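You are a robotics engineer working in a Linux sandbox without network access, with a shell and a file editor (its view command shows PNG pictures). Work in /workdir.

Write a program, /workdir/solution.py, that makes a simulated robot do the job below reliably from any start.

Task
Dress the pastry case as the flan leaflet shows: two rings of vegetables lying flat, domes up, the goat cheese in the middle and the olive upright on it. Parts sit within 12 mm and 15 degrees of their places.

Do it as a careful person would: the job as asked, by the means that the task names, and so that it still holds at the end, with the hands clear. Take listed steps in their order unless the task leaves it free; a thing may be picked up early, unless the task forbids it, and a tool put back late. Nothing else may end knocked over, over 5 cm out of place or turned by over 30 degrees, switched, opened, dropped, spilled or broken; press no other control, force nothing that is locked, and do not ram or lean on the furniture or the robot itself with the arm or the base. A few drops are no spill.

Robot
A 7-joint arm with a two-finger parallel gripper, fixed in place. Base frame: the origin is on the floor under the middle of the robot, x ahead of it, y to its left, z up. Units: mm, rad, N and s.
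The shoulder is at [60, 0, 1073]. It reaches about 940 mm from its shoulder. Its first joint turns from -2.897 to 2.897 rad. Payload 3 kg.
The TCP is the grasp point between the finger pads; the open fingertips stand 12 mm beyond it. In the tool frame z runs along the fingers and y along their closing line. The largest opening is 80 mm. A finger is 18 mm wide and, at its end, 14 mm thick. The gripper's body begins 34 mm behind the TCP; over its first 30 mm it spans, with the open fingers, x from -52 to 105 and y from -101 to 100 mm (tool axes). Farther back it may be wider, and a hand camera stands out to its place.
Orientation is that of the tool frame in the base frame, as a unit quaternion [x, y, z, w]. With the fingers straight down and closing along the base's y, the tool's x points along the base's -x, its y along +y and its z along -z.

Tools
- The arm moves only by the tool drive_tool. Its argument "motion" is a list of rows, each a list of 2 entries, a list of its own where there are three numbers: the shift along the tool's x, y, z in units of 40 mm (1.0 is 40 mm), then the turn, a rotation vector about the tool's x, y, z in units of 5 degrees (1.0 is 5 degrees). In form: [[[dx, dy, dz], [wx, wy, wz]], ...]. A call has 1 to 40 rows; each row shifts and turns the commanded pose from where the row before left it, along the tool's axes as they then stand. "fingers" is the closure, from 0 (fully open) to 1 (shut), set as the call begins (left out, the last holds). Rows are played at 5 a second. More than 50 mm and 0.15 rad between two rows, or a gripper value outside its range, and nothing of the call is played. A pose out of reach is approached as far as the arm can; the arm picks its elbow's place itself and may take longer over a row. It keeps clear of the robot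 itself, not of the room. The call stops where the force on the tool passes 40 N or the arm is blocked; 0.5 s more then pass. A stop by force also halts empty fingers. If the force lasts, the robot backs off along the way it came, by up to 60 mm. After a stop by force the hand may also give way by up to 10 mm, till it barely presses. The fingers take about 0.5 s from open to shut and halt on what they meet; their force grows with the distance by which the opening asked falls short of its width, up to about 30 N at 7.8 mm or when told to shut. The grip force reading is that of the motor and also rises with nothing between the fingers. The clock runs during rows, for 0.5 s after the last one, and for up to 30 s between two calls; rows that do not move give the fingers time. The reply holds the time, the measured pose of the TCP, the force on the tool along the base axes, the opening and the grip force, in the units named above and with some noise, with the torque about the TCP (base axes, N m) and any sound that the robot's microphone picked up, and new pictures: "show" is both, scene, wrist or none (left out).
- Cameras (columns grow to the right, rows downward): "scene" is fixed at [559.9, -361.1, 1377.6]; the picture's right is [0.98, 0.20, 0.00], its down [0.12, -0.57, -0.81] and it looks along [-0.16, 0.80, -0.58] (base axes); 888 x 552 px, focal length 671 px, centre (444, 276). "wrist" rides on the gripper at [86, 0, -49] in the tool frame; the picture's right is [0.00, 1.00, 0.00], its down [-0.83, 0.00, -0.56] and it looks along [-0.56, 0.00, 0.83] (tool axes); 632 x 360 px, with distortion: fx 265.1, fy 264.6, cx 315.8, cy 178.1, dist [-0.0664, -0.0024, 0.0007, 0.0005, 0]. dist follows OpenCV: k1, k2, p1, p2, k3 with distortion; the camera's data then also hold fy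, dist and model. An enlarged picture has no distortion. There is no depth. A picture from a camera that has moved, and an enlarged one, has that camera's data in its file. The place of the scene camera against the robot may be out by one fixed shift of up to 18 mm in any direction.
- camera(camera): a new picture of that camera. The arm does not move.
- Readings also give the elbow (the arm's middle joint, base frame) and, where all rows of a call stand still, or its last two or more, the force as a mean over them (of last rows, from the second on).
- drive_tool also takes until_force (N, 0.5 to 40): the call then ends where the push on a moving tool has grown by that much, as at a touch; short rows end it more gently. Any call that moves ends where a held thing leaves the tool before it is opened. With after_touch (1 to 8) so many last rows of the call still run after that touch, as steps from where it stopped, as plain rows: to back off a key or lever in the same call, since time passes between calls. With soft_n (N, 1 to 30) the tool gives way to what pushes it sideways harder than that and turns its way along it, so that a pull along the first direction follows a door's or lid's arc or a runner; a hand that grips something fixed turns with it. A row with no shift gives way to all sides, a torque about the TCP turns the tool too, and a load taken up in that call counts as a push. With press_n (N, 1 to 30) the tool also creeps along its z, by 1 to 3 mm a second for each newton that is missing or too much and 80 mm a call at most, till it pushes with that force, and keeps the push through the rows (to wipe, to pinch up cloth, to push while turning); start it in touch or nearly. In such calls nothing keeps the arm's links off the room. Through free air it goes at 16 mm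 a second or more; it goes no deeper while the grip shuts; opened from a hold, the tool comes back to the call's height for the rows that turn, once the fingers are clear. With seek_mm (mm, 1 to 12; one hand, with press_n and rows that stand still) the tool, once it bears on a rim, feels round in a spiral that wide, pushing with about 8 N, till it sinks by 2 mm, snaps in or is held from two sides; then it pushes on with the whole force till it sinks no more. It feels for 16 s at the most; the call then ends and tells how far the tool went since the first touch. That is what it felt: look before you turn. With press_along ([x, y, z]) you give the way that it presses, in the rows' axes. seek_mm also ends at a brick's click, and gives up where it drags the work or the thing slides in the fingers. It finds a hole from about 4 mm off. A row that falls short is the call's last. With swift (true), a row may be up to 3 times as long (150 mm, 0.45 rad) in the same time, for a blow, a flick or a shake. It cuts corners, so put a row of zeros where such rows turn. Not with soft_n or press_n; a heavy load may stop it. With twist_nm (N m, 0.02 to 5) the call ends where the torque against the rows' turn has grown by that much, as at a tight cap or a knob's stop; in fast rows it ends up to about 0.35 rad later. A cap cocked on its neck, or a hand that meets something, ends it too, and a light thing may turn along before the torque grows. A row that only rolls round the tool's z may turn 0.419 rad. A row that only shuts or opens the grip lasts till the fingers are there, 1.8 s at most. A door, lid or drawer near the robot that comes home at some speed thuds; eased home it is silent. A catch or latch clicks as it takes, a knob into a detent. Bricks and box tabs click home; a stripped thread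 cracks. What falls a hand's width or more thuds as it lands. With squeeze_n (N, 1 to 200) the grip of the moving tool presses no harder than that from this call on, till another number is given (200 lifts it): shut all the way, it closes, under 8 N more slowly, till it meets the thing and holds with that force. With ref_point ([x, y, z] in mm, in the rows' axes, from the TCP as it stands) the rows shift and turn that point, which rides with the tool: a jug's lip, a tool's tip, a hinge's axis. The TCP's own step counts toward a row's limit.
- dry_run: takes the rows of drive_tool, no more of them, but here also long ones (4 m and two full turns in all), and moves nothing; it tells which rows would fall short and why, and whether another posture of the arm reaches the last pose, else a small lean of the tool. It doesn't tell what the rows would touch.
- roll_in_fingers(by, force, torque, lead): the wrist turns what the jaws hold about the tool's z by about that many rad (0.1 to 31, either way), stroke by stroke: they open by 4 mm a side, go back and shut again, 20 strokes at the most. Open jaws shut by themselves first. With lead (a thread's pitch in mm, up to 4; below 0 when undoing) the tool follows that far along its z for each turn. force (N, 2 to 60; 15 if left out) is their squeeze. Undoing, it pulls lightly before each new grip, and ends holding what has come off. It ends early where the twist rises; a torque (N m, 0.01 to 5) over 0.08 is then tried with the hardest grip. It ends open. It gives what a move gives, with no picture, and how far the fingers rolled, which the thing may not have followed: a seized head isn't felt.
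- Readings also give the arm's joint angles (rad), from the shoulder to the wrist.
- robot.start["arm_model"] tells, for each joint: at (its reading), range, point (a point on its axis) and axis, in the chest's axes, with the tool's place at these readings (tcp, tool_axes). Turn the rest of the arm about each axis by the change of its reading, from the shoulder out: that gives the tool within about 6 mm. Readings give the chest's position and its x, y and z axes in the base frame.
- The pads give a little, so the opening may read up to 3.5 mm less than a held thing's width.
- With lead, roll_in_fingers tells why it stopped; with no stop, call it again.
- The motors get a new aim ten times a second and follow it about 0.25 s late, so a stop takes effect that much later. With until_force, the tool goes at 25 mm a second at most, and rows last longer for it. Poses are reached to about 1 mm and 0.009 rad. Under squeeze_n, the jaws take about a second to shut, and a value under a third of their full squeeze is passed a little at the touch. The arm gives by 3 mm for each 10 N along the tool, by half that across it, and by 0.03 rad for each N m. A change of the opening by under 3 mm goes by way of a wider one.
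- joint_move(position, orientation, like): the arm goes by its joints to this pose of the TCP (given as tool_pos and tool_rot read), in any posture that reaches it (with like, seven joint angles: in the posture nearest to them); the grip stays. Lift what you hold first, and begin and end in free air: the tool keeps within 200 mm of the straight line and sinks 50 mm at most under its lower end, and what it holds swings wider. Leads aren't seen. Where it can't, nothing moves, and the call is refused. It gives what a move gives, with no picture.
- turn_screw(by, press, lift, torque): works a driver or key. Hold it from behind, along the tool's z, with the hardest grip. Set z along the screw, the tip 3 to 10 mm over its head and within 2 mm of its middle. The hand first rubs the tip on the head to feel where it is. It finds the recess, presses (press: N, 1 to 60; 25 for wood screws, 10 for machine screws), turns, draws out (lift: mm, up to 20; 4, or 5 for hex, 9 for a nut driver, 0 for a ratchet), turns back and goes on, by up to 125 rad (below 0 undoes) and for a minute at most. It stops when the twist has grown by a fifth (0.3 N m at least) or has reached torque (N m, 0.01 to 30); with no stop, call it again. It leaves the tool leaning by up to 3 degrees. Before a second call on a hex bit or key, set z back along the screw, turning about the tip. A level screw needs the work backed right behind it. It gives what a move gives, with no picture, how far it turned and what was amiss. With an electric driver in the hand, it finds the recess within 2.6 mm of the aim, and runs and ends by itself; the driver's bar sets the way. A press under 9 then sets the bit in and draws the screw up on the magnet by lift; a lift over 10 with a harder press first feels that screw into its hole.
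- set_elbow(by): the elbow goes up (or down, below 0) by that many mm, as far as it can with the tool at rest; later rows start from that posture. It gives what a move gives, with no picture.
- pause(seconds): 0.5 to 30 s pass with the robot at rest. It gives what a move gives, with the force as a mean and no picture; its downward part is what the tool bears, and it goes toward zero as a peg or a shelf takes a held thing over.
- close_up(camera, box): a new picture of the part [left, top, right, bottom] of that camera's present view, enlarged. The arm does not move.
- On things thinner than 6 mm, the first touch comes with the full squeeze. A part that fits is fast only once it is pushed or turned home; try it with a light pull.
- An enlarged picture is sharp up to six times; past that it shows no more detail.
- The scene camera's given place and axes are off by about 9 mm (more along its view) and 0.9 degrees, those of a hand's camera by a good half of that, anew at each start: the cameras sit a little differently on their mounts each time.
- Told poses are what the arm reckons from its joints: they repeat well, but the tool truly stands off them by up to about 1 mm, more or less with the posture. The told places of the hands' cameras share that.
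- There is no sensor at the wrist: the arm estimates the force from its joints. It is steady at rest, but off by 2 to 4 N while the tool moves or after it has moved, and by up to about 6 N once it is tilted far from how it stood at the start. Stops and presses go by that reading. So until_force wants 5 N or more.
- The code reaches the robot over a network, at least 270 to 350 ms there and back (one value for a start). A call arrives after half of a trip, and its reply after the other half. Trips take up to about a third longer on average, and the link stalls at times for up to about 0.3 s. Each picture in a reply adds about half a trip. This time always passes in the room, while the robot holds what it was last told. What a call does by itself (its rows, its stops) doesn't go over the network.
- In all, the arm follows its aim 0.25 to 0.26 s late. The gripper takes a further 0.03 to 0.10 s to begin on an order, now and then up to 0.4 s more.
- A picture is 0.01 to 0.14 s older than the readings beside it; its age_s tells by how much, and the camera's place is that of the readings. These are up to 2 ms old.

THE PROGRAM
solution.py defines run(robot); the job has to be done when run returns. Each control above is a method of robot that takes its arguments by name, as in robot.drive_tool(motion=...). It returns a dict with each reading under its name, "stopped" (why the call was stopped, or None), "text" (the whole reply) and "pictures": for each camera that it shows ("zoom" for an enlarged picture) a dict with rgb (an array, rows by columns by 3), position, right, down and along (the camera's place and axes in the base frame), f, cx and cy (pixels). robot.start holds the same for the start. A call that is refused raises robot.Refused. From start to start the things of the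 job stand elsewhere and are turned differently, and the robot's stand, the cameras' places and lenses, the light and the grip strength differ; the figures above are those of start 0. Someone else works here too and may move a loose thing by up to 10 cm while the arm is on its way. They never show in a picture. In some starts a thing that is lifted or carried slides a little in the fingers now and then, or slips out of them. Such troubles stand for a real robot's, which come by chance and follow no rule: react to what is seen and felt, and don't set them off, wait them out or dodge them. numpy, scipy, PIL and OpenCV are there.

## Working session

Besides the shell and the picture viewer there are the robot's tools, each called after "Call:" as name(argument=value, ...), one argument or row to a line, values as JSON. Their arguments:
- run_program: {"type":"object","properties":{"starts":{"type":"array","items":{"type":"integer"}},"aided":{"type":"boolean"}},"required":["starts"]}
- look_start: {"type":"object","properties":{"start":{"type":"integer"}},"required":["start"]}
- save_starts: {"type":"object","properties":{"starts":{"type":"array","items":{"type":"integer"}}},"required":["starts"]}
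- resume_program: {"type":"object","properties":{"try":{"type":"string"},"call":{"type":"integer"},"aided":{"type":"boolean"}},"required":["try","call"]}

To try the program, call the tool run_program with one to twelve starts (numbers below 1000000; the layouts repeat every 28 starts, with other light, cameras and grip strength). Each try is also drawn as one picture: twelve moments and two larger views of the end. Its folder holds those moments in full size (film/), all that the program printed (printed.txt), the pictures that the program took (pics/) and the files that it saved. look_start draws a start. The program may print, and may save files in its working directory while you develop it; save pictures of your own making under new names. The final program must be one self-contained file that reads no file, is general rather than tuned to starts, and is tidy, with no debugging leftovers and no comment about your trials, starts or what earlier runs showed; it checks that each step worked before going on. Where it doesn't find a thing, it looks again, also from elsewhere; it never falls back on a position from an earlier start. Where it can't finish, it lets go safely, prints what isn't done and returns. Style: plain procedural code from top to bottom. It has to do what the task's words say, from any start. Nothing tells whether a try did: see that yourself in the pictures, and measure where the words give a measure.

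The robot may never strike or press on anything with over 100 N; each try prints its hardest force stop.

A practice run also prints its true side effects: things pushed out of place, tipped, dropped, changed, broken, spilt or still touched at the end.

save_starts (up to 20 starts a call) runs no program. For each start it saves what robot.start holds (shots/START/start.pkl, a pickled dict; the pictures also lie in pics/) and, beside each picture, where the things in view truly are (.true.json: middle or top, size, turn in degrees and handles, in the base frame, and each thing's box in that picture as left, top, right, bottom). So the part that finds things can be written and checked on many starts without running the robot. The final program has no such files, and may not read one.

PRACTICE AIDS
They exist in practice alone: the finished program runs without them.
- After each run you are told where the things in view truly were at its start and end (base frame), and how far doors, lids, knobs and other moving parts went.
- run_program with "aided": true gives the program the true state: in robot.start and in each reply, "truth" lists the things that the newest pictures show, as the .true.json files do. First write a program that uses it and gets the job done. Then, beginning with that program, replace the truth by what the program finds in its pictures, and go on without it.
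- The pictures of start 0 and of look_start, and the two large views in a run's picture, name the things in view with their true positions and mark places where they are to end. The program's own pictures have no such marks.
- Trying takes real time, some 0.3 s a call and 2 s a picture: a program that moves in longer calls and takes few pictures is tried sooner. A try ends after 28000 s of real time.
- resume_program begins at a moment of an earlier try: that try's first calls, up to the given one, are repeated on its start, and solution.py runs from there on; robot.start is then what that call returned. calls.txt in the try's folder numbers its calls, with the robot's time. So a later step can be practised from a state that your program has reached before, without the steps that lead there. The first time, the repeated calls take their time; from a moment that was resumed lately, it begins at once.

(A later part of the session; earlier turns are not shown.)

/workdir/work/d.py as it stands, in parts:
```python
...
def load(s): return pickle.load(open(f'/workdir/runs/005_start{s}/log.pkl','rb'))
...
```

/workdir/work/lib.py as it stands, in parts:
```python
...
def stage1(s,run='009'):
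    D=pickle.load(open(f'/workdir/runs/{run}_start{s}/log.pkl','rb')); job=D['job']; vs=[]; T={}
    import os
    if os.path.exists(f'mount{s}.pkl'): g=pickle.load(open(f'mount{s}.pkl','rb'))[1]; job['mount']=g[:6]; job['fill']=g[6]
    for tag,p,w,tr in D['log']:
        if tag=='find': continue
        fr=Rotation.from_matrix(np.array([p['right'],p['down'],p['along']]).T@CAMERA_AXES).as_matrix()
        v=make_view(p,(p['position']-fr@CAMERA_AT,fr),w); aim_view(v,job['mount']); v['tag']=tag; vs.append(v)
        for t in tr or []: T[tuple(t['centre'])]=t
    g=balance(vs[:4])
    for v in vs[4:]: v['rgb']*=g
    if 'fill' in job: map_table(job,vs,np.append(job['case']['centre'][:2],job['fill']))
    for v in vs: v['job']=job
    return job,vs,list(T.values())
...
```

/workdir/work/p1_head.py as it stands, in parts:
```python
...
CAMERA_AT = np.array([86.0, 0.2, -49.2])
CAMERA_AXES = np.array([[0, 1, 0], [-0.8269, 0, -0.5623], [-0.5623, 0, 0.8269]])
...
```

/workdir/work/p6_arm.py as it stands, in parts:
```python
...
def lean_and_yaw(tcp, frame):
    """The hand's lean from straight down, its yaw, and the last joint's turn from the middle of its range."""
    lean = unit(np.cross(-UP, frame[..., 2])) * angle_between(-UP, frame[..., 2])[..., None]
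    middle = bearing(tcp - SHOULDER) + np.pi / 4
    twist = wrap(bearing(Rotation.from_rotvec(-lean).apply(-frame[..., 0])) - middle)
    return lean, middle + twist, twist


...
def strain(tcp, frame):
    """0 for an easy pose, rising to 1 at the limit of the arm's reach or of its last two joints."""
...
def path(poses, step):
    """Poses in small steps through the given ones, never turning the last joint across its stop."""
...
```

Call:
run_program(
  starts=[26,27,73,101,42,44,47,50,52,56,59,62],
)

```text
start 26: the program ran to its end; ended at 1064 s after 549 calls; force stops 0; side effects: none; picture: runs/030_start26/film.png
truly, at the start (base frame, mm): pastry case middle [580.0, -90.0, 775.0], turned -90.0 degrees; tomato half middle [484.0, 92.0, 772.0], turned -84.0 degrees; courgette round middle [464.0, 198.0, 770.0], turned 48.0 degrees; aubergine round middle [433.0, -312.0, 770.0], turned -175.0 degrees; tomato half middle [545.0, 109.0, 772.0], turned -6.0 degrees; courgette round middle [618.0, 116.0, 770.0], turned 106.0 degrees; aubergine round middle [774.0, -220.0, 758.0], turned -150.0 degrees; tomato half middle [770.0, -70.0, 760.0], turned -86.0 degrees; courgette round middle [778.0, 84.0, 758.0], turned 3.0 degrees; aubergine round middle [757.0, -305.0, 766.0], turned 157.0 degrees; tomato half middle [770.0, 14.0, 760.0], turned -13.0 degrees; courgette round middle [697.0, 106.0, 770.0], turned 69.0 degrees; aubergine round middle [563.0, -404.0, 770.0], turned -5.0 degrees; onion round middle [538.0, -519.0, 770.0], turned -76.0 degrees; mushroom cap middle [401.0, 160.0, 765.0], turned 95.0 degrees; onion round middle [622.0, -475.0, 770.0], turned 120.0 degrees
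truly, at the end (base frame, mm): pastry case middle [580.0, -90.0, 775.0], turned -90.0 degrees; tomato half middle [484.0, -90.0, 781.0], turned -147.0 degrees; courgette round middle [529.0, -9.0, 779.0], turned 126.0 degrees; aubergine round middle [502.0, -42.0, 779.0], turned 112.0 degrees; tomato half middle [578.0, 6.0, 781.0], turned 39.0 degrees; courgette round middle [661.0, -41.0, 779.0], turned -176.0 degrees; aubergine round middle [658.0, -138.0, 779.0], turned -163.0 degrees; tomato half middle [580.0, -185.0, 781.0], turned -26.0 degrees; courgette round middle [498.0, -139.0, 779.0], turned -84.0 degrees; aubergine round middle [625.0, -11.0, 779.0], turned -101.0 degrees; tomato half middle [676.0, -89.0, 781.0], turned -13.0 degrees; courgette round middle [627.0, -173.0, 779.0], turned 4.0 degrees; aubergine round middle [537.0, -169.0, 779.0], turned -13.0 degrees; onion round middle [554.0, -133.0, 779.0], turned 12.0 degrees; mushroom cap middle [469.0, 62.0, 771.0], turned 75.0 degrees; onion round middle [554.0, -46.0, 779.0], turned 85.0 degrees
Not done: no part sits properly at the place of: mushroom, mushroom, mushroom, cheese, olive

start 27: the program ran to its end; ended at 1026 s after 468 calls; force stops 0; side effects: none; picture: runs/030_start27/film.png
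truly, at the start (base frame, mm): pastry case middle [438.0, 382.0, 775.0], turned -45.0 degrees; tomato half middle [310.0, 547.0, 772.0], turned 75.0 degrees; courgette round middle [153.0, 503.0, 770.0], turned 93.0 degrees; aubergine round middle [672.0, 48.0, 770.0], turned -38.0 degrees; tomato half middle [237.0, 484.0, 772.0], turned 48.0 degrees; courgette round middle [214.0, 562.0, 770.0], turned -82.0 degrees; aubergine round middle [561.0, 107.0, 770.0], turned -99.0 degrees; tomato half middle [421.0, 661.0, 760.0], turned -99.0 degrees; courgette round middle [264.0, 615.0, 770.0], turned -22.0 degrees; aubergine round middle [653.0, 240.0, 770.0], turned -75.0 degrees; tomato half middle [378.0, 605.0, 772.0], turned -38.0 degrees; courgette round middle [313.0, 656.0, 770.0], turned 136.0 degrees; aubergine round middle [689.0, 169.0, 770.0], turned -136.0 degrees; onion round middle [812.0, 262.0, 765.0], turned -92.0 degrees; mushroom cap middle [168.0, 409.0, 768.0], turned 172.0 degrees; onion round middle [691.0, 336.0, 770.0], turned -114.0 degrees
truly, at the end (base frame, mm): pastry case middle [438.0, 382.0, 775.0], turned -45.0 degrees; tomato half middle [505.0, 314.0, 781.0], turned 135.0 degrees; courgette round middle [415.0, 288.0, 779.0], turned 21.0 degrees; aubergine round middle [463.0, 297.0, 779.0], turned -86.0 degrees; tomato half middle [369.0, 451.0, 781.0], turned 99.0 degrees; courgette round middle [344.0, 407.0, 779.0], turned -7.0 degrees; aubergine round middle [413.0, 469.0, 779.0], turned 6.0 degrees; tomato half middle [370.0, 314.0, 781.0], turned -102.0 degrees; courgette round middle [461.0, 475.0, 779.0], turned 56.0 degrees; aubergine round middle [525.0, 405.0, 779.0], turned -97.0 degrees; tomato half middle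 [507.0, 449.0, 781.0], turned -83.0 degrees; courgette round middle [529.0, 358.0, 779.0], turned 78.0 degrees; aubergine round middle [352.0, 357.0, 779.0], turned -121.0 degrees; onion round middle [451.0, 336.0, 779.0], turned -43.0 degrees; mushroom cap middle [423.0, 431.0, 780.0], turned -169.0 degrees; onion round middle [475.0, 418.0, 779.0], turned -170.0 degrees
The flan is dressed.

start 73: the program ran to its end; ended at 996 s after 463 calls; force stops 0; side effects: none; picture: runs/030_start73/film.png
truly, at the start (base frame, mm): pastry case middle [509.0, 382.0, 775.0], turned -45.0 degrees; tomato half middle [291.0, 448.0, 772.0], turned 141.0 degrees; courgette round middle [223.0, 503.0, 770.0], turned 93.0 degrees; aubergine round middle [755.0, 79.0, 770.0], turned 32.0 degrees; tomato half middle [243.0, 402.0, 769.0], turned -50.0 degrees; courgette round middle [285.0, 562.0, 770.0], turned -82.0 degrees; aubergine round middle [711.0, 457.0, 758.0], turned 37.0 degrees; tomato half middle [388.0, 548.0, 772.0], turned 155.0 degrees; courgette round middle [335.0, 615.0, 770.0], turned -22.0 degrees; aubergine round middle [622.0, 548.0, 758.0], turned 91.0 degrees; tomato half middle [489.0, 622.0, 772.0], turned 37.0 degrees; courgette round middle [384.0, 656.0, 770.0], turned 136.0 degrees; aubergine round middle [670.0, 183.0, 770.0], turned -112.0 degrees; onion round middle [884.0, 226.0, 770.0], turned 150.0 degrees; mushroom cap middle [131.0, 505.0, 765.0], turned -49.0 degrees; onion round middle [868.0, 325.0, 758.0], turned 43.0 degrees
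truly, at the end (base frame, mm): pastry case middle [509.0, 382.0, 775.0], turned -45.0 degrees; tomato half middle [438.0, 449.0, 781.0], turned -175.0 degrees; courgette round middle [485.0, 288.0, 779.0], turned 21.0 degrees; aubergine round middle [533.0, 294.0, 779.0], turned -42.0 degrees; tomato half middle [440.0, 313.0, 781.0], turned -58.0 degrees; courgette round middle [416.0, 407.0, 779.0], turned -4.0 degrees; aubergine round middle [597.0, 401.0, 779.0], turned -110.0 degrees; tomato half middle [575.0, 314.0, 781.0], turned -140.0 degrees; courgette round middle [531.0, 474.0, 779.0], turned -94.0 degrees; aubergine round middle [485.0, 470.0, 779.0], turned 169.0 degrees; tomato half middle [575.0, 450.0, 781.0], turned -15.0 degrees; courgette round middle [599.0, 356.0, 779.0], turned -152.0 degrees; aubergine round middle [422.0, 356.0, 779.0], turned -89.0 degrees; onion round middle [522.0, 333.0, 779.0], turned 111.0 degrees; mushroom cap middle [473.0, 344.0, 780.0], turned -56.0 degrees; onion round middle [545.0, 419.0, 779.0], turned 36.0 degrees
The flan is dressed.

start 101: the program ran to its end; ended at 997 s after 460 calls; force stops 0; side effects: none; picture: runs/030_start101/film.png
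truly, at the start (base frame, mm): pastry case middle [509.0, 382.0, 775.0], turned -45.0 degrees; tomato half middle [291.0, 448.0, 772.0], turned 141.0 degrees; courgette round middle [223.0, 503.0, 770.0], turned 93.0 degrees; aubergine round middle [755.0, 79.0, 770.0], turned 32.0 degrees; tomato half middle [243.0, 402.0, 769.0], turned -50.0 degrees; courgette round middle [285.0, 562.0, 770.0], turned -82.0 degrees; aubergine round middle [711.0, 457.0, 758.0], turned 37.0 degrees; tomato half middle [388.0, 548.0, 772.0], turned 155.0 degrees; courgette round middle [335.0, 615.0, 770.0], turned -22.0 degrees; aubergine round middle [622.0, 548.0, 758.0], turned 91.0 degrees; tomato half middle [489.0, 622.0, 772.0], turned 37.0 degrees; courgette round middle [384.0, 656.0, 770.0], turned 136.0 degrees; aubergine round middle [670.0, 183.0, 770.0], turned -112.0 degrees; onion round middle [884.0, 226.0, 770.0], turned 150.0 degrees; mushroom cap middle [131.0, 505.0, 765.0], turned -49.0 degrees; onion round middle [868.0, 325.0, 758.0], turned 43.0 degrees
truly, at the end (base frame, mm): pastry case middle [509.0, 382.0, 775.0], turned -45.0 degrees; tomato half middle [441.0, 450.0, 781.0], turned -170.0 degrees; courgette round middle [486.0, 288.0, 779.0], turned 21.0 degrees; aubergine round middle [529.0, 292.0, 779.0], turned 42.0 degrees; tomato half middle [442.0, 314.0, 781.0], turned -47.0 degrees; courgette round middle [415.0, 404.0, 779.0], turned -4.0 degrees; aubergine round middle [596.0, 406.0, 779.0], turned -16.0 degrees; tomato half middle [576.0, 314.0, 781.0], turned -144.0 degrees; courgette round middle [533.0, 475.0, 779.0], turned 61.0 degrees; aubergine round middle [485.0, 467.0, 779.0], turned 46.0 degrees; tomato half middle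 [578.0, 450.0, 781.0], turned -9.0 degrees; courgette round middle [603.0, 358.0, 779.0], turned 73.0 degrees; aubergine round middle [422.0, 356.0, 779.0], turned -97.0 degrees; onion round middle [523.0, 331.0, 779.0], turned 80.0 degrees; mushroom cap middle [475.0, 342.0, 780.0], turned -79.0 degrees; onion round middle [546.0, 417.0, 779.0], turned 34.0 degrees
The flan is dressed.

start 42: the program ran to its end; ended at 902 s after 430 calls; force stops 0; side effects: none; picture: runs/030_start42/film.png
truly, at the start (base frame, mm): pastry case middle [403.0, 488.0, 775.0], turned -45.0 degrees; tomato half middle [143.0, 498.0, 768.0], turned 157.0 degrees; courgette round middle [117.0, 609.0, 770.0], turned 93.0 degrees; aubergine round middle [669.0, 485.0, 758.0], turned -131.0 degrees; tomato half middle [237.0, 604.0, 772.0], turned 39.0 degrees; courgette round middle [429.0, 723.0, 764.0], turned -7.0 degrees; aubergine round middle [760.0, 276.0, 770.0], turned 57.0 degrees; tomato half middle [282.0, 654.0, 772.0], turned 155.0 degrees; courgette round middle [229.0, 721.0, 770.0], turned -22.0 degrees; aubergine round middle [772.0, 406.0, 758.0], turned -126.0 degrees; tomato half middle [556.0, 590.0, 767.0], turned 46.0 degrees; courgette round middle [278.0, 762.0, 770.0], turned 136.0 degrees; aubergine round middle [699.0, 157.0, 765.0], turned -103.0 degrees; onion round middle [603.0, 162.0, 770.0], turned -177.0 degrees; mushroom cap middle [68.0, 665.0, 771.0], turned -117.0 degrees; onion round middle [671.0, 230.0, 770.0], turned 147.0 degrees
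truly, at the end (base frame, mm): pastry case middle [403.0, 488.0, 775.0], turned -45.0 degrees; tomato half middle [335.0, 421.0, 781.0], turned 157.0 degrees; courgette round middle [314.0, 514.0, 779.0], turned 171.0 degrees; aubergine round middle [490.0, 514.0, 779.0], turned -11.0 degrees; tomato half middle [336.0, 556.0, 781.0], turned 84.0 degrees; courgette round middle [496.0, 464.0, 779.0], turned -34.0 degrees; aubergine round middle [317.0, 469.0, 779.0], turned 165.0 degrees; tomato half middle [472.0, 557.0, 781.0], turned 110.0 degrees; courgette round middle [379.0, 399.0, 779.0], turned -94.0 degrees; aubergine round middle [383.0, 578.0, 779.0], turned 176.0 degrees; tomato half middle [473.0, 421.0, 781.0], turned 122.0 degrees; courgette round middle [426.0, 583.0, 779.0], turned -4.0 degrees; aubergine round middle [426.0, 399.0, 779.0], turned -85.0 degrees; onion round middle [418.0, 438.0, 779.0], turned 171.0 degrees; mushroom cap middle [369.0, 453.0, 780.0], turned 141.0 degrees; onion round middle [355.0, 502.0, 779.0], turned -131.0 degrees
The flan is dressed.

start 44: the program ran to its end; ended at 941 s after 444 calls; force stops 0; side effects: none; picture: runs/030_start44/film.png
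truly, at the start (base frame, mm): pastry case middle [532.0, 383.0, 775.0], turned -51.0 degrees; tomato half middle [469.0, 614.0, 766.0], turned 39.0 degrees; courgette round middle [203.0, 454.0, 770.0], turned 93.0 degrees; aubergine round middle [374.0, 205.0, 767.0], turned -111.0 degrees; tomato half middle [266.0, 365.0, 772.0], turned -120.0 degrees; courgette round middle [264.0, 513.0, 770.0], turned -82.0 degrees; aubergine round middle [646.0, 112.0, 770.0], turned 79.0 degrees; tomato half middle [368.0, 499.0, 772.0], turned 155.0 degrees; courgette round middle [314.0, 566.0, 770.0], turned -22.0 degrees; aubergine round middle [735.0, 102.0, 770.0], turned -68.0 degrees; tomato half middle [428.0, 557.0, 772.0], turned -38.0 degrees; courgette round middle [363.0, 607.0, 770.0], turned 136.0 degrees; aubergine round middle [820.0, 127.0, 770.0], turned 76.0 degrees; onion round middle [615.0, -9.0, 770.0], turned -1.0 degrees; mushroom cap middle [153.0, 510.0, 771.0], turned -117.0 degrees; onion round middle [683.0, -35.0, 770.0], turned 38.0 degrees
truly, at the end (base frame, mm): pastry case middle [532.0, 383.0, 775.0], turned -51.0 degrees; tomato half middle [601.0, 451.0, 781.0], turned 29.0 degrees; courgette round middle [510.0, 290.0, 779.0], turned 171.0 degrees; aubergine round middle [507.0, 469.0, 779.0], turned 168.0 degrees; tomato half middle [466.0, 315.0, 781.0], turned 165.0 degrees; courgette round middle [440.0, 405.0, 779.0], turned 176.0 degrees; aubergine round middle [622.0, 403.0, 779.0], turned 51.0 degrees; tomato half middle [463.0, 451.0, 781.0], turned 110.0 degrees; courgette round middle [554.0, 474.0, 779.0], turned 56.0 degrees; aubergine round middle [445.0, 357.0, 779.0], turned -83.0 degrees; tomato half middle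 [600.0, 315.0, 781.0], turned 22.0 degrees; courgette round middle [625.0, 357.0, 779.0], turned 6.0 degrees; aubergine round middle [554.0, 294.0, 779.0], turned 56.0 degrees; onion round middle [483.0, 395.0, 779.0], turned -4.0 degrees; mushroom cap middle [496.0, 343.0, 780.0], turned -35.0 degrees; onion round middle [546.0, 334.0, 779.0], turned 65.0 degrees
The flan is dressed.

start 47: the program ran to its end; ended at 958 s after 449 calls; force stops 0; side effects: none; picture: runs/030_start47/film.png
truly, at the start (base frame, mm): pastry case middle [480.0, 260.0, 775.0], turned -90.0 degrees; tomato half middle [342.0, 435.0, 772.0], turned -105.0 degrees; courgette round middle [364.0, 548.0, 770.0], turned 48.0 degrees; aubergine round middle [460.0, -42.0, 770.0], turned 33.0 degrees; tomato half middle [479.0, 448.0, 772.0], turned -108.0 degrees; courgette round middle [449.0, 546.0, 770.0], turned -127.0 degrees; aubergine round middle [664.0, -83.0, 764.0], turned 101.0 degrees; tomato half middle [553.0, 442.0, 772.0], turned 178.0 degrees; courgette round middle [674.0, 423.0, 758.0], turned -13.0 degrees; aubergine round middle [319.0, -13.0, 770.0], turned -72.0 degrees; tomato half middle [671.0, 351.0, 760.0], turned 107.0 degrees; courgette round middle [665.0, 251.0, 758.0], turned 39.0 degrees; aubergine round middle [542.0, -142.0, 770.0], turned -107.0 degrees; onion round middle [425.0, -192.0, 758.0], turned 177.0 degrees; mushroom cap middle [406.0, 450.0, 771.0], turned 17.0 degrees; onion round middle [387.0, -30.0, 770.0], turned 120.0 degrees
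truly, at the end (base frame, mm): pastry case middle [480.0, 260.0, 775.0], turned -90.0 degrees; tomato half middle [383.0, 260.0, 781.0], turned -30.0 degrees; courgette round middle [398.0, 211.0, 779.0], turned -24.0 degrees; aubergine round middle [556.0, 211.0, 779.0], turned 6.0 degrees; tomato half middle [480.0, 356.0, 781.0], turned -138.0 degrees; courgette round middle [431.0, 343.0, 779.0], turned -49.0 degrees; aubergine round middle [437.0, 179.0, 779.0], turned 144.0 degrees; tomato half middle [575.0, 259.0, 781.0], turned -110.0 degrees; courgette round middle [560.0, 307.0, 779.0], turned -84.0 degrees; aubergine round middle [527.0, 336.0, 779.0], turned 5.0 degrees; tomato half middle [478.0, 162.0, 781.0], turned 175.0 degrees; courgette round middle [528.0, 178.0, 779.0], turned 12.0 degrees; aubergine round middle [403.0, 308.0, 779.0], turned 0.0 degrees; onion round middle [456.0, 213.0, 779.0], turned 177.0 degrees; mushroom cap middle [504.0, 212.0, 780.0], turned 45.0 degrees; onion round middle [530.0, 257.0, 779.0], turned 127.0 degrees
The flan is dressed.

start 50: the program ran to its end; ended at 981 s after 444 calls; force stops 0; side effects: none; picture: runs/030_start50/film.png
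truly, at the start (base frame, mm): pastry case middle [433.0, 459.0, 775.0], turned -45.0 degrees; tomato half middle [239.0, 546.0, 772.0], turned -53.0 degrees; courgette round middle [147.0, 581.0, 770.0], turned 93.0 degrees; aubergine round middle [579.0, 219.0, 770.0], turned -152.0 degrees; tomato half middle [277.0, 362.0, 768.0], turned 158.0 degrees; courgette round middle [209.0, 640.0, 770.0], turned -82.0 degrees; aubergine round middle [682.0, 251.0, 770.0], turned -87.0 degrees; tomato half middle [310.0, 592.0, 772.0], turned -178.0 degrees; courgette round middle [373.0, 655.0, 770.0], turned 35.0 degrees; aubergine round middle [702.0, 177.0, 770.0], turned 69.0 degrees; tomato half middle [462.0, 696.0, 760.0], turned -156.0 degrees; courgette round middle [308.0, 733.0, 770.0], turned 136.0 degrees; aubergine round middle [729.0, 304.0, 770.0], turned 6.0 degrees; onion round middle [642.0, 343.0, 770.0], turned -105.0 degrees; mushroom cap middle [98.0, 637.0, 771.0], turned -118.0 degrees; onion round middle [338.0, 300.0, 765.0], turned 118.0 degrees
truly, at the end (base frame, mm): pastry case middle [433.0, 459.0, 775.0], turned -45.0 degrees; tomato half middle [367.0, 392.0, 781.0], turned -129.0 degrees; courgette round middle [411.0, 368.0, 779.0], turned 21.0 degrees; aubergine round middle [521.0, 484.0, 779.0], turned -85.0 degrees; tomato half middle [502.0, 390.0, 781.0], turned -120.0 degrees; courgette round middle [341.0, 482.0, 779.0], turned -3.0 degrees; aubergine round middle [346.0, 434.0, 779.0], turned -14.0 degrees; tomato half middle [366.0, 527.0, 781.0], turned 175.0 degrees; courgette round middle [526.0, 437.0, 779.0], turned -30.0 degrees; aubergine round middle [459.0, 373.0, 779.0], turned 167.0 degrees; tomato half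 middle [501.0, 526.0, 781.0], turned -156.0 degrees; courgette round middle [457.0, 551.0, 779.0], turned -146.0 degrees; aubergine round middle [413.0, 548.0, 779.0], turned -164.0 degrees; onion round middle [470.0, 494.0, 779.0], turned -54.0 degrees; mushroom cap middle [399.0, 423.0, 780.0], turned 176.0 degrees; onion round middle [384.0, 473.0, 779.0], turned 73.0 degrees
The flan is dressed.

start 52: the program ran to its end; ended at 992 s after 472 calls; force stops 0; side effects: none; picture: runs/030_start52/film.png
truly, at the start (base frame, mm): pastry case middle [474.0, 417.0, 775.0], turned -45.0 degrees; tomato half middle [244.0, 452.0, 772.0], turned -106.0 degrees; courgette round middle [188.0, 538.0, 770.0], turned 93.0 degrees; aubergine round middle [585.0, 90.0, 770.0], turned 42.0 degrees; tomato half middle [578.0, 591.0, 760.0], turned 42.0 degrees; courgette round middle [250.0, 597.0, 770.0], turned -82.0 degrees; aubergine round middle [803.0, 243.0, 770.0], turned -140.0 degrees; tomato half middle [361.0, 607.0, 772.0], turned 47.0 degrees; courgette round middle [300.0, 650.0, 770.0], turned -22.0 degrees; aubergine round middle [790.0, 169.0, 770.0], turned 130.0 degrees; tomato half middle [451.0, 639.0, 772.0], turned 55.0 degrees; courgette round middle [348.0, 691.0, 770.0], turned 136.0 degrees; aubergine round middle [582.0, 207.0, 770.0], turned -76.0 degrees; onion round middle [675.0, 49.0, 770.0], turned -111.0 degrees; mushroom cap middle [302.0, 530.0, 771.0], turned -64.0 degrees; onion round middle [377.0, 265.0, 765.0], turned -173.0 degrees
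truly, at the end (base frame, mm): pastry case middle [474.0, 417.0, 775.0], turned -45.0 degrees; tomato half middle [407.0, 350.0, 781.0], turned -150.0 degrees; courgette round middle [452.0, 324.0, 779.0], turned 171.0 degrees; aubergine round middle [451.0, 503.0, 779.0], turned 152.0 degrees; tomato half middle [542.0, 349.0, 781.0], turned 102.0 degrees; courgette round middle [385.0, 442.0, 779.0], turned 176.0 degrees; aubergine round middle [389.0, 392.0, 779.0], turned -110.0 degrees; tomato half middle [407.0, 484.0, 781.0], turned 92.0 degrees; courgette round middle [497.0, 509.0, 779.0], turned 56.0 degrees; aubergine round middle [496.0, 329.0, 779.0], turned 163.0 degrees; tomato half middle [543.0, 486.0, 781.0], turned 11.0 degrees; courgette round middle [567.0, 395.0, 779.0], turned 71.0 degrees; aubergine round middle [562.0, 443.0, 779.0], turned -99.0 degrees; onion round middle [488.0, 369.0, 779.0], turned -51.0 degrees; mushroom cap middle [527.0, 402.0, 780.0], turned -149.0 degrees; onion round middle [511.0, 452.0, 779.0], turned 170.0 degrees
The flan is dressed.

start 56: the program ran to its end; ended at 870 s after 428 calls; force stops 0; side effects: none; picture: runs/030_start56/film.png
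truly, at the start (base frame, mm): pastry case middle [493.0, 499.0, 775.0], turned 41.0 degrees; tomato half middle [284.0, 442.0, 772.0], turned -63.0 degrees; courgette round middle [186.0, 458.0, 766.0], turned -97.0 degrees; aubergine round middle [597.0, 185.0, 770.0], turned 143.0 degrees; tomato half middle [223.0, 523.0, 772.0], turned -156.0 degrees; courgette round middle [275.0, 578.0, 770.0], turned -98.0 degrees; aubergine round middle [667.0, 119.0, 770.0], turned -12.0 degrees; tomato half middle [340.0, 599.0, 772.0], turned -47.0 degrees; courgette round middle [264.0, 685.0, 770.0], turned -22.0 degrees; aubergine round middle [320.0, 373.0, 770.0], turned -134.0 degrees; tomato half middle [438.0, 719.0, 760.0], turned 112.0 degrees; courgette round middle [313.0, 727.0, 770.0], turned 136.0 degrees; aubergine round middle [744.0, 417.0, 758.0], turned 140.0 degrees; onion round middle [363.0, 307.0, 770.0], turned -99.0 degrees; mushroom cap middle [103.0, 630.0, 771.0], turned -117.0 degrees; onion round middle [678.0, 240.0, 770.0], turned 54.0 degrees
truly, at the end (base frame, mm): pastry case middle [493.0, 499.0, 775.0], turned 41.0 degrees; tomato half middle [426.0, 566.0, 781.0], turned -17.0 degrees; courgette round middle [472.0, 405.0, 779.0], turned 134.0 degrees; aubergine round middle [408.0, 472.0, 779.0], turned 128.0 degrees; tomato half middle [427.0, 431.0, 781.0], turned 154.0 degrees; courgette round middle [586.0, 476.0, 779.0], turned -156.0 degrees; aubergine round middle [519.0, 410.0, 779.0], turned 63.0 degrees; tomato half middle [560.0, 431.0, 781.0], turned -92.0 degrees; courgette round middle [400.0, 521.0, 779.0], turned 55.0 degrees; aubergine round middle [468.0, 585.0, 779.0], turned -164.0 degrees; tomato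 half middle [561.0, 566.0, 781.0], turned 111.0 degrees; courgette round middle [517.0, 588.0, 779.0], turned -146.0 degrees; aubergine round middle [580.0, 523.0, 779.0], turned 72.0 degrees; onion round middle [529.0, 532.0, 779.0], turned -134.0 degrees; mushroom cap middle [459.0, 459.0, 780.0], turned -33.0 degrees; onion round middle [443.0, 512.0, 779.0], turned 22.0 degrees
The flan is dressed.

start 59: the program ran to its end; ended at 904 s after 424 calls; force stops 0; side effects: none; picture: runs/030_start59/film.png
truly, at the start (base frame, mm): pastry case middle [438.0, 382.0, 775.0], turned -45.0 degrees; tomato half middle [220.0, 448.0, 772.0], turned 141.0 degrees; courgette round middle [153.0, 503.0, 770.0], turned 93.0 degrees; aubergine round middle [540.0, 230.0, 770.0], turned 5.0 degrees; tomato half middle [273.0, 498.0, 772.0], turned 39.0 degrees; courgette round middle [214.0, 562.0, 770.0], turned -82.0 degrees; aubergine round middle [636.0, 327.0, 770.0], turned 52.0 degrees; tomato half middle [436.0, 630.0, 769.0], turned -86.0 degrees; courgette round middle [264.0, 615.0, 770.0], turned -22.0 degrees; aubergine round middle [747.0, 65.0, 766.0], turned -76.0 degrees; tomato half middle [529.0, 574.0, 760.0], turned -22.0 degrees; courgette round middle [175.0, 396.0, 766.0], turned 98.0 degrees; aubergine round middle [803.0, 216.0, 770.0], turned -173.0 degrees; onion round middle [672.0, 175.0, 770.0], turned 114.0 degrees; mushroom cap middle [103.0, 559.0, 771.0], turned -117.0 degrees; onion round middle [523.0, 156.0, 770.0], turned 46.0 degrees
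truly, at the end (base frame, mm): pastry case middle [438.0, 382.0, 775.0], turned -45.0 degrees; tomato half middle [370.0, 314.0, 781.0], turned 65.0 degrees; courgette round middle [414.0, 290.0, 779.0], turned 166.0 degrees; aubergine round middle [417.0, 471.0, 779.0], turned -113.0 degrees; tomato half middle [370.0, 450.0, 781.0], turned -6.0 degrees; courgette round middle [345.0, 404.0, 779.0], turned 176.0 degrees; aubergine round middle [525.0, 406.0, 779.0], turned 30.0 degrees; tomato half middle [506.0, 451.0, 781.0], turned -87.0 degrees; courgette round middle [460.0, 475.0, 779.0], turned 55.0 degrees; aubergine round middle [463.0, 296.0, 779.0], turned 32.0 degrees; tomato half middle [505.0, 315.0, 781.0], turned 37.0 degrees; courgette round middle [531.0, 360.0, 779.0], turned 64.0 degrees; aubergine round middle [352.0, 357.0, 779.0], turned 157.0 degrees; onion round middle [388.0, 395.0, 779.0], turned 97.0 degrees; mushroom cap middle [404.0, 345.0, 780.0], turned -42.0 degrees; onion round middle [475.0, 419.0, 779.0], turned -4.0 degrees
The flan is dressed.

start 62: the program ran to its end; ended at 997 s after 463 calls; force stops 0; side effects: none; picture: runs/030_start62/film.png
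truly, at the start (base frame, mm): pastry case middle [509.0, 453.0, 775.0], turned -45.0 degrees; tomato half middle [232.0, 483.0, 769.0], turned -129.0 degrees; courgette round middle [224.0, 574.0, 770.0], turned 93.0 degrees; aubergine round middle [617.0, 280.0, 770.0], turned -114.0 degrees; tomato half middle [355.0, 552.0, 772.0], turned 163.0 degrees; courgette round middle [511.0, 732.0, 758.0], turned 118.0 degrees; aubergine round middle [433.0, 277.0, 766.0], turned -160.0 degrees; tomato half middle [410.0, 618.0, 772.0], turned -165.0 degrees; courgette round middle [335.0, 685.0, 770.0], turned -22.0 degrees; aubergine round middle [738.0, 496.0, 758.0], turned 2.0 degrees; tomato half middle [449.0, 676.0, 772.0], turned -38.0 degrees; courgette round middle [384.0, 727.0, 770.0], turned 136.0 degrees; aubergine round middle [669.0, 551.0, 765.0], turned 125.0 degrees; onion round middle [816.0, 398.0, 765.0], turned 134.0 degrees; mushroom cap middle [174.0, 630.0, 771.0], turned -117.0 degrees; onion round middle [734.0, 81.0, 770.0], turned -48.0 degrees
truly, at the end (base frame, mm): pastry case middle [510.0, 453.0, 775.0], turned -45.0 degrees; tomato half middle [442.0, 384.0, 781.0], turned -125.0 degrees; courgette round middle [418.0, 477.0, 779.0], turned 166.0 degrees; aubergine round middle [532.0, 364.0, 779.0], turned -45.0 degrees; tomato half middle [578.0, 386.0, 781.0], turned 114.0 degrees; courgette round middle [604.0, 428.0, 779.0], turned 76.0 degrees; aubergine round middle [423.0, 428.0, 779.0], turned -165.0 degrees; tomato half middle [577.0, 520.0, 781.0], turned -135.0 degrees; courgette round middle [488.0, 361.0, 779.0], turned -94.0 degrees; aubergine round middle [486.0, 539.0, 779.0], turned -148.0 degrees; tomato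 half middle [443.0, 521.0, 781.0], turned 38.0 degrees; courgette round middle [534.0, 546.0, 779.0], turned 4.0 degrees; aubergine round middle [597.0, 478.0, 779.0], turned 64.0 degrees; onion round middle [548.0, 489.0, 779.0], turned 112.0 degrees; mushroom cap middle [475.0, 416.0, 780.0], turned 170.0 degrees; onion round middle [525.0, 402.0, 779.0], turned -56.0 degrees
The flan is dressed.
```

```bash
cd /workdir; cmp solution.py /tmp/solution_0620.py && echo same; cut -c1-60 runs/030_start26/calls.txt | sed -n 310,549p | awk '{printf "%s %s %s; ", $1,$2,substr($4,1,1)} END{print ""}'; ls runs/030_start26/pics | grep png | tr '\n' ' ' | tail -c 1800
```

```text
same
310 665.4 d; 311 666.7 d; 312 668.8 d; 313 670.2 d; 314 672.1 d; 315 672.5 c; 316 674.9 d; 317 675.3 c; 318 680.3 d; 319 680.6 c; 320 684.8 d; 321 685.1 c; 322 692.1 d; 323 693.6 d; 324 696.0 d; 325 698.2 d; 326 700.2 d; 327 700.5 c; 328 705.5 d; 329 705.9 c; 330 709.1 d; 331 709.5 c; 332 712.6 d; 333 713.0 c; 334 716.2 d; 335 716.7 c; 336 720.1 d; 337 721.4 d; 338 723.0 d; 339 723.3 c; 340 725.2 d; 341 725.7 c; 342 727.5 d; 343 727.8 c; 344 729.6 d; 345 730.0 c; 346 731.6 d; 347 732.9 d; 348 734.4 d; 349 735.9 d; 350 737.1 d; 351 737.6 c; 352 739.2 d; 353 739.5 c; 354 741.0 d; 355 741.5 c; 356 743.7 d; 357 744.0 c; 358 764.4 d; 359 764.9 c; 360 767.1 d; 361 767.4 c; 362 777.9 d; 363 778.3 c; 364 780.7 d; 365 781.1 c; 366 785.3 d; 367 785.8 c; 368 790.6 d; 369 791.0 c; 370 794.8 d; 371 795.1 c; 372 799.4 d; 373 799.8 c; 374 803.2 d; 375 803.5 c; 376 805.0 d; 377 805.4 c; 378 808.0 d; 379 808.4 c; 380 810.9 d; 381 811.3 c; 382 814.0 d; 383 814.3 c; 384 816.8 d; 385 817.1 c; 386 819.5 d; 387 820.0 c; 388 821.5 d; 389 822.8 d; 390 823.1 c; 391 824.4 d; 392 824.7 c; 393 826.3 d; 394 826.7 c; 395 828.2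 d; 396 828.6 c; 397 830.8 d; 398 831.2 c; 399 832.4 d; 400 832.8 c; 401 834.0 d; 402 834.4 c; 403 835.7 d; 404 836.0 c; 405 837.3 d; 406 837.6 c; 407 839.1 d; 408 839.5 c; 409 840.8 d; 410 841.2 c; 411 842.5 d; 412 842.9 c; 413 844.1 d; 414 844.5 c; 415 858.3 d; 416 858.7 c; 417 861.0 d; 418 861.4 c; 419 864.0 d; 420 864.3 c; 421 866.9 d; 422 867.5 c; 423 870.4 d; 424 870.9 c; 425 873.7 d; 426 874.1 c; 427 877.3 d; 428 877.6 c; 429 880.1 d; 430 880.5 c; 431 883.3 d; 432 883.8 c; 433 886.5 d; 434 886.9 c; 435 892.5 d; 436 892.8 c; 437 897.4 d; 438 897.8 c; 439 901.3 d; 440 901.6 c; 441 904.0 d; 442 904.4 c; 443 907.1 d; 444 907.5 c; 445 910.4 d; 446 910.8 c; 447 914.0 d; 448 914.3 c; 449 917.6 d; 450 917.9 c; 451 919.3 d; 452 920.6 d; 453 921.0 c; 454 922.3 d; 455 922.7 c; 456 924.1 d; 457 924.4 c; 458 926.0 d; 459 926.3 c; 460 929.8 d; 461 930.1 c; 462 931.4 d; 463 931.7 c; 464 933.0 d; 465 933.4 c; 466 934.7 d; 467 935.1 c; 468 936.5 d; 469 936.9 c; 470 938.6 d; 471 939.0 c; 472 940.4 d; 473 940.8 c; 474 942.3 d; 475 942.6 c; 476 944.0 d; 477 944.3 c; 478 954.6 d; 479 955.0 c; 480 957.1 d; 481 957.5 c; 482 959.9 d; 483 960.4 c; 484 963.1 d; 485 963.5 c; 486 966.1 d; 487 966.6 c; 488 969.4 d; 489 969.9 c; 490 973.2 d; 491 973.6 c; 492 976.0 d; 493 976.4 c; 494 982.9 d; 495 983.2 c; 496 989.6 d; 497 990.0 c; 498 993.9 d; 499 994.3 c; 500 1000.0 d; 501 1000.4 c; 502 1003.9 d; 503 1004.3 c; 504 1006.8 d; 505 1007.1 c; 506 1009.9 d; 507 1010.2 c; 508 1013.8 d; 509 1014.2 c; 510 1017.0 d; 511 1017.4 c; 512 1020.0 d; 513 1020.4 c; 514 1021.7 d; 515 1023.0 d; 516 1023.4 c; 517 1024.7 d; 518 1025.1 c; 519 1026.4 d; 520 1026.8 c; 521 1028.2 d; 522 1028.6 c; 523 1032.1 d; 524 1032.5 c; 525 1033.8 d; 526 1034.2 c; 527 1035.5 d; 528 1035.8 c; 529 1037.2 d; 530 1037.5 c; 531 1038.7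 d; 532 1039.1 c; 533 1040.5 d; 534 1040.9 c; 535 1042.1 d; 536 1042.5 c; 537 1043.8 d; 538 1044.1 c; 539 1045.3 d; 540 1045.7 c; 541 1053.7 d; 542 1054.0 c; 543 1055.4 d; 544 1055.8 c; 545 1057.1 d; 546 1057.4 c; 547 1058.7 d; 548 1059.1 c; 549 1063.8 d; 
ist.png 292_wrist.png 294_wrist.png 300_wrist.png 303_wrist.png 305_wrist.png 311_wrist.png 313_wrist.png 320_wrist.png 322_wrist.png 324_wrist.png 330_wrist.png 332_wrist.png 339_wrist.png 341_wrist.png 343_wrist.png 349_wrist.png 351_wrist.png 358_wrist.png 360_wrist.png 362_wrist.png 364_wrist.png 370_wrist.png 373_wrist.png 375_wrist.png 377_wrist.png 379_wrist.png 383_wrist.png 385_wrist.png 387_wrist.png 389_wrist.png 395_wrist.png 398_wrist.png 400_wrist.png 402_wrist.png 404_wrist.png 406_wrist.png 409_wrist.png 411_wrist.png 413_wrist.png 415_wrist.png 417_wrist.png 419_wrist.png 421_wrist.png 423_wrist.png 425_wrist.png 427_wrist.png 429_wrist.png 431_wrist.png 434_wrist.png 437_wrist.png 439_wrist.png 441_wrist.png 443_wrist.png 445_wrist.png 447_wrist.png 449_wrist.png 451_wrist.png 453_wrist.png 455_wrist.png 457_wrist.png 459_wrist.png 461_wrist.png 463_wrist.png 465_wrist.png 468_wrist.png 470_wrist.png 472_wrist.png 474_wrist.png 476_wrist.png 478_wrist.png 480_wrist.png 482_wrist.png 484_wrist.png 486_wrist.png 488_wrist.png 490_wrist.png 492_wrist.png 495_wrist.png 497_wrist.png 499_wrist.png 502_wrist.png 504_wrist.png 506_wrist.png 508_wrist.png 510_wrist.png 512_wrist.png 514_wrist.png 516_wrist.png 518_wrist.png 520_wrist.png 522_wrist.png 524_wrist.png 526_wrist.png 528_wrist.png 530_wrist.png 533_wrist.png 535_wrist.png 537_wrist.png 539_wrist.png 541_wrist.png 543_wrist.png 545_wrist.png 547_wrist.png 549_wrist.png 551_wrist.png 553_wrist.png 555_wrist.png 557_wrist.png 560_wrist.png 562_wrist.png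 564_wrist.png 567_wrist.png 569_wrist.png 571_wrist.png 573_wrist.png 575_wrist.png 577_wrist.png 579_wrist.png 581_wrist.png 583_wrist.png 585_wrist.png 587_wrist.png 589_wrist.png 591_wrist.png 593_wrist.png 595_wrist.png 597_wrist.png 599_wrist.png 
```

View /workdir/runs/030_start26/film.png

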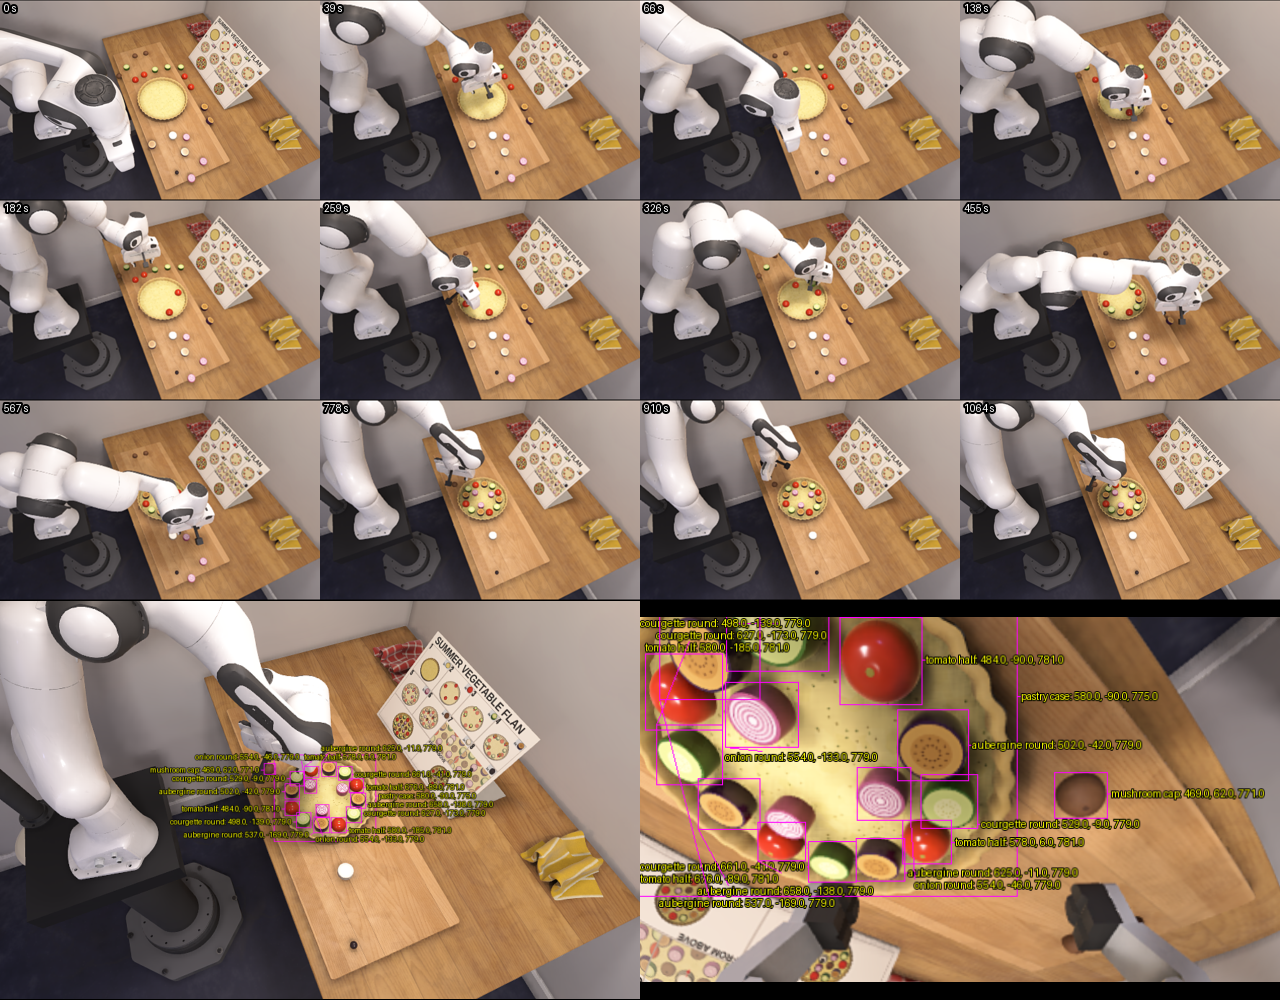

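```bash
cd /workdir/work; cat > e26.py <<'E'
from lib import *
import os
fs=sorted(glob.glob('/workdir/runs/030_start26/pics/*_wrist.json'))
for f in fs:
    n=int(os.path.basename(f)[:3])
    if n<349 or n>470: continue
    p=json.load(open(f)); fr=Rotation.from_matrix(np.array([p['right'],p['down'],p['along']]).T@CAMERA_AXES).as_matrix(); tcp=np.array(p['position'])-fr@CAMERA_AT
    l,y,t=lean_and_yaw(tcp,fr)
    print(n,tcp.round(),'yaw %.0f twist %.0f'%(np.degrees(y),np.degrees(t)),'lean',np.degrees(l).round(),'z',fr[:,2],'strain %.2f'%strain(tcp,fr))
ids=[362,364,370,373,375,377,379,383,385,387,389,395]
im=np.vstack([np.hstack([cv2.putText(cv2.imread(f'/workdir/runs/030_start26/pics/{i}_wrist.png'),str(i),(5,20),0,0.7,(0,255,255),2) for i in ids[k:k+3]]) for k in range(0,12,3)])
cv2.imwrite('/tmp/e26.png',im)
E
python e26.py; python - <<'E'
import pickle
st=pickle.load(open('/workdir/shots/17/start.pkl','rb')); print(st['arm_model'])
E
```

```text
{'at': [0.10612, -0.5517, 0.00873, 2.75273, 0.00541, 0.94073, 0.11013], 'range': [[-2.86234, 2.86234], [-1.72788, 1.72788], [-2.86234, 2.86234], [0.10472, 3.03687], [-2.86234, 2.86234], [-0.57596, 3.12414], [-3.64774, 2.07694]], 'point': [[60.0, 0.0, 0.0], [60.0, 0.0, 0.0], [-104.7, -17.5, 269.1], [-34.9, -9.4, 312.4], [321.7, 30.5, 152.7], [321.7, 30.5, 152.7], [409.2, 40.2, 45.7]], 'axis': [[0.0, 0.0, 1.0], [-0.1058, 0.9944, 0.0], [-0.5212, -0.0555, 0.8516], [-0.1132, 0.9936, -0.0045], [0.803, 0.0888, -0.5893], [-0.11, 0.9939, -0.0002], [-0.0002, -0.0002, -1.0]], 'slides': [False, False, False, False, False, False, False], 'tcp': [409.2, 40.2, -54.3], 'tool_axes': [[-1.0, -0.0001, 0.0002], [-0.0001, 1.0, -0.0002], [-0.0002, -0.0002, -1.0]]}Traceback (most recent call last):
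  File "/workdir/work/e26.py", line 7, in <module>
    p=json.load(open(f)); fr=Rotation.from_matrix(np.array([p['right'],p['down'],p['along']]).T@CAMERA_AXES).as_matrix(); tcp=np.array(p['position'])-fr@CAMERA_AT
      ^^^^
NameError: name 'json' is not defined. Did you forget to import 'json'?
```

View /tmp/e26.png

```text
The path /tmp/e26.png does not exist. Please provide a valid path.
```

```bash
cd /workdir/work; sed -i 's/^import os/import os,json/' e26.py; python e26.py
```

```text
349 [ 536. -519.  820.] yaw -38 twist -35 lean [-0. -0.  0.] z [ 0. -0. -1.] strain 0.00
351 [ 553. -133.  820.] yaw 50 twist 20 lean [-0. -0.  0.] z [ 0. -0. -1.] strain 0.00
358 [590. -77. 950.] yaw 50 twist 14 lean [-13.  11.   0.] z [-0.19 -0.23 -0.96] strain 0.00
360 [578. -96. 910.] yaw 80 twist 46 lean [-0. -0.  0.] z [ 0.01 -0.   -1.  ] strain 0.00
362 [401. 164. 859.] yaw 71 twist 1 lean [-6.  2.  0.] z [-0.04 -0.1  -0.99] strain 0.00
364 [399. 161. 828.] yaw 3 twist -68 lean [  1. -15.   0.] z [ 0.26  0.02 -0.97] strain 0.00
370 [398. 160. 818.] yaw 4 twist -66 lean [  1. -16.   0.] z [ 0.28  0.02 -0.96] strain 0.00
373 [444.  90. 816.] yaw -11 twist -69 lean [  3. -12.   0.] z [ 0.21  0.04 -0.98] strain 0.00
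375 [450.  80. 815.] yaw -12 twist -69 lean [  3. -12.   0.] z [ 0.21  0.06 -0.98] strain 0.00
377 [453.  75. 815.] yaw -13 twist -69 lean [  3. -12.   0.] z [ 0.21  0.05 -0.98] strain 0.00
379 [455.  70. 815.] yaw -14 twist -69 lean [  3. -12.   0.] z [ 0.21  0.06 -0.98] strain 0.00
383 [462.  58. 816.] yaw -17 twist -70 lean [  4. -13.   0.] z [ 0.22  0.07 -0.97] strain 0.00
385 [463.  59. 816.] yaw -17 twist -70 lean [  4. -13.   0.] z [ 0.22  0.07 -0.97] strain 0.00
387 [463.  60. 816.] yaw -16 twist -70 lean [  4. -12.   0.] z [ 0.22  0.07 -0.97] strain 0.00
389 [463.  60. 816.] yaw -16 twist -70 lean [  4. -12.   0.] z [ 0.22  0.07 -0.97] strain 0.00
395 [462.  60. 830.] yaw -16 twist -69 lean [  5. -14.   0.] z [ 0.24  0.09 -0.97] strain 0.00
398 [461.  60. 836.] yaw -16 twist -69 lean [  5. -14.   0.] z [ 0.24  0.09 -0.97] strain 0.00
400 [462.  57. 837.] yaw -16 twist -69 lean [  5. -14.   0.] z [ 0.24  0.09 -0.97] strain 0.00
402 [502.   2. 861.] yaw 18 twist -27 lean [  3. -10.   0.] z [ 0.17  0.06 -0.98] strain 0.00
404 [503.  -1. 862.] yaw 18 twist -27 lean [  4. -10.   0.] z [ 0.17  0.06 -0.98] strain 0.00
406 [503.  -5. 860.] yaw 18 twist -26 lean [ 3. -9.  0.] z [ 0.16  0.05 -0.98] strain 0.00
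409 [486.  32. 864.] yaw 51 twist 1 lean [-2. -6.  0.] z [ 0.1  -0.03 -0.99] strain 0.00
411 [480.  39. 855.] yaw 46 twist -5 lean [-1. -5.  0.] z [ 0.09 -0.02 -1.  ] strain 0.00
413 [472.  51. 844.] yaw 49 twist -3 lean [-0. -3.  0.] z [ 0.05 -0.01 -1.  ] strain 0.00
415 [469.  57. 839.] yaw 62 twist 9 lean [-0. -2.  0.] z [ 0.04 -0.   -1.  ] strain 0.00
417 [468.  60. 837.] yaw 80 twist 26 lean [-0. -2.  0.] z [ 0.03 -0.   -1.  ] strain 0.00
419 [467.  62. 836.] yaw 103 twist 50 lean [ 0. -1.  0.] z [ 0.02  0.   -1.  ] strain 0.00
421 [471.  69. 837.] yaw 101 twist 47 lean [ 0. -2.  0.] z [ 0.03  0.   -1.  ] strain 0.00
423 [475.  78. 836.] yaw 100 twist 44 lean [-0. -2.  0.] z [ 0.04 -0.   -1.  ] strain 0.00
425 [479.  85. 836.] yaw 100 twist 43 lean [ 0. -3.  0.] z [ 0.05  0.   -1.  ] strain 0.00
427 [484.  93. 836.] yaw 101 twist 43 lean [ 0. -3.  0.] z [ 0.06  0.   -1.  ] strain 0.00
429 [489. 101. 836.] yaw 100 twist 41 lean [ 0. -4.  0.] z [ 0.06  0.01 -1.  ] strain 0.00
431 [493. 109. 835.] yaw 101 twist 42 lean [ 1. -4.  0.] z [ 0.07  0.01 -1.  ] strain 0.00
434 [497. 117. 836.] yaw 99 twist 39 lean [ 0. -5.  0.] z [ 0.08  0.01 -1.  ] strain 0.00
437 [500. 108. 841.] yaw 99 twist 40 lean [ 0. -5.  0.] z [ 0.09  0.   -1.  ] strain 0.00
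439 [502.  99. 843.] yaw 98 twist 41 lean [-0. -6.  0.] z [ 0.1 -0.  -1. ] strain 0.00
441 [506.  84. 846.] yaw 91 twist 36 lean [ 0. -6.  0.] z [ 0.1  0.  -1. ] strain 0.00
443 [509.  72. 849.] yaw 81 twist 27 lean [ 0. -6.  0.] z [ 0.11  0.01 -0.99] strain 0.00
445 [507.  81. 854.] yaw 82 twist 27 lean [ 0. -7.  0.] z [ 0.11  0.   -0.99] strain 0.00
447 [509.  83. 855.] yaw 82 twist 26 lean [ 0. -7.  0.] z [ 0.11  0.01 -0.99] strain 0.00
449 [511.  81. 855.] yaw 81 twist 26 lean [ 0. -7.  0.] z [ 0.12  0.   -0.99] strain 0.00
451 [516.  72. 856.] yaw 80 twist 26 lean [ 0. -7.  0.] z [ 0.13  0.   -0.99] strain 0.00
453 [520.  53. 859.] yaw 77 twist 25 lean [ 0. -8.  0.] z [ 0.13  0.01 -0.99] strain 0.00
455 [516.  23. 864.] yaw 70 twist 22 lean [ 1. -8.  0.] z [ 0.13  0.01 -0.99] strain 0.00
457 [508.   4. 868.] yaw 67 twist 22 lean [ 0. -8.  0.] z [ 0.13  0.01 -0.99] strain 0.00
459 [502.  -1. 872.] yaw 65 twist 21 lean [ 0. -7.  0.] z [ 0.12  0.   -0.99] strain 0.00
461 [495.   6. 876.] yaw 63 twist 18 lean [-0. -7.  0.] z [ 0.12 -0.   -0.99] strain 0.00
463 [500.  42. 872.] yaw 72 twist 21 lean [-1. -7.  0.] z [ 0.13 -0.01 -0.99] strain 0.00
465 [502.  61. 868.] yaw 72 twist 19 lean [-1. -7.  0.] z [ 0.12 -0.01 -0.99] strain 0.00
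468 [505.  83. 863.] yaw 70 twist 15 lean [-0. -7.  0.] z [ 0.12 -0.01 -0.99] strain 0.00
470 [507.  93. 860.] yaw 72 twist 15 lean [-0. -7.  0.] z [ 0.13 -0.   -0.99] strain 0.00
```

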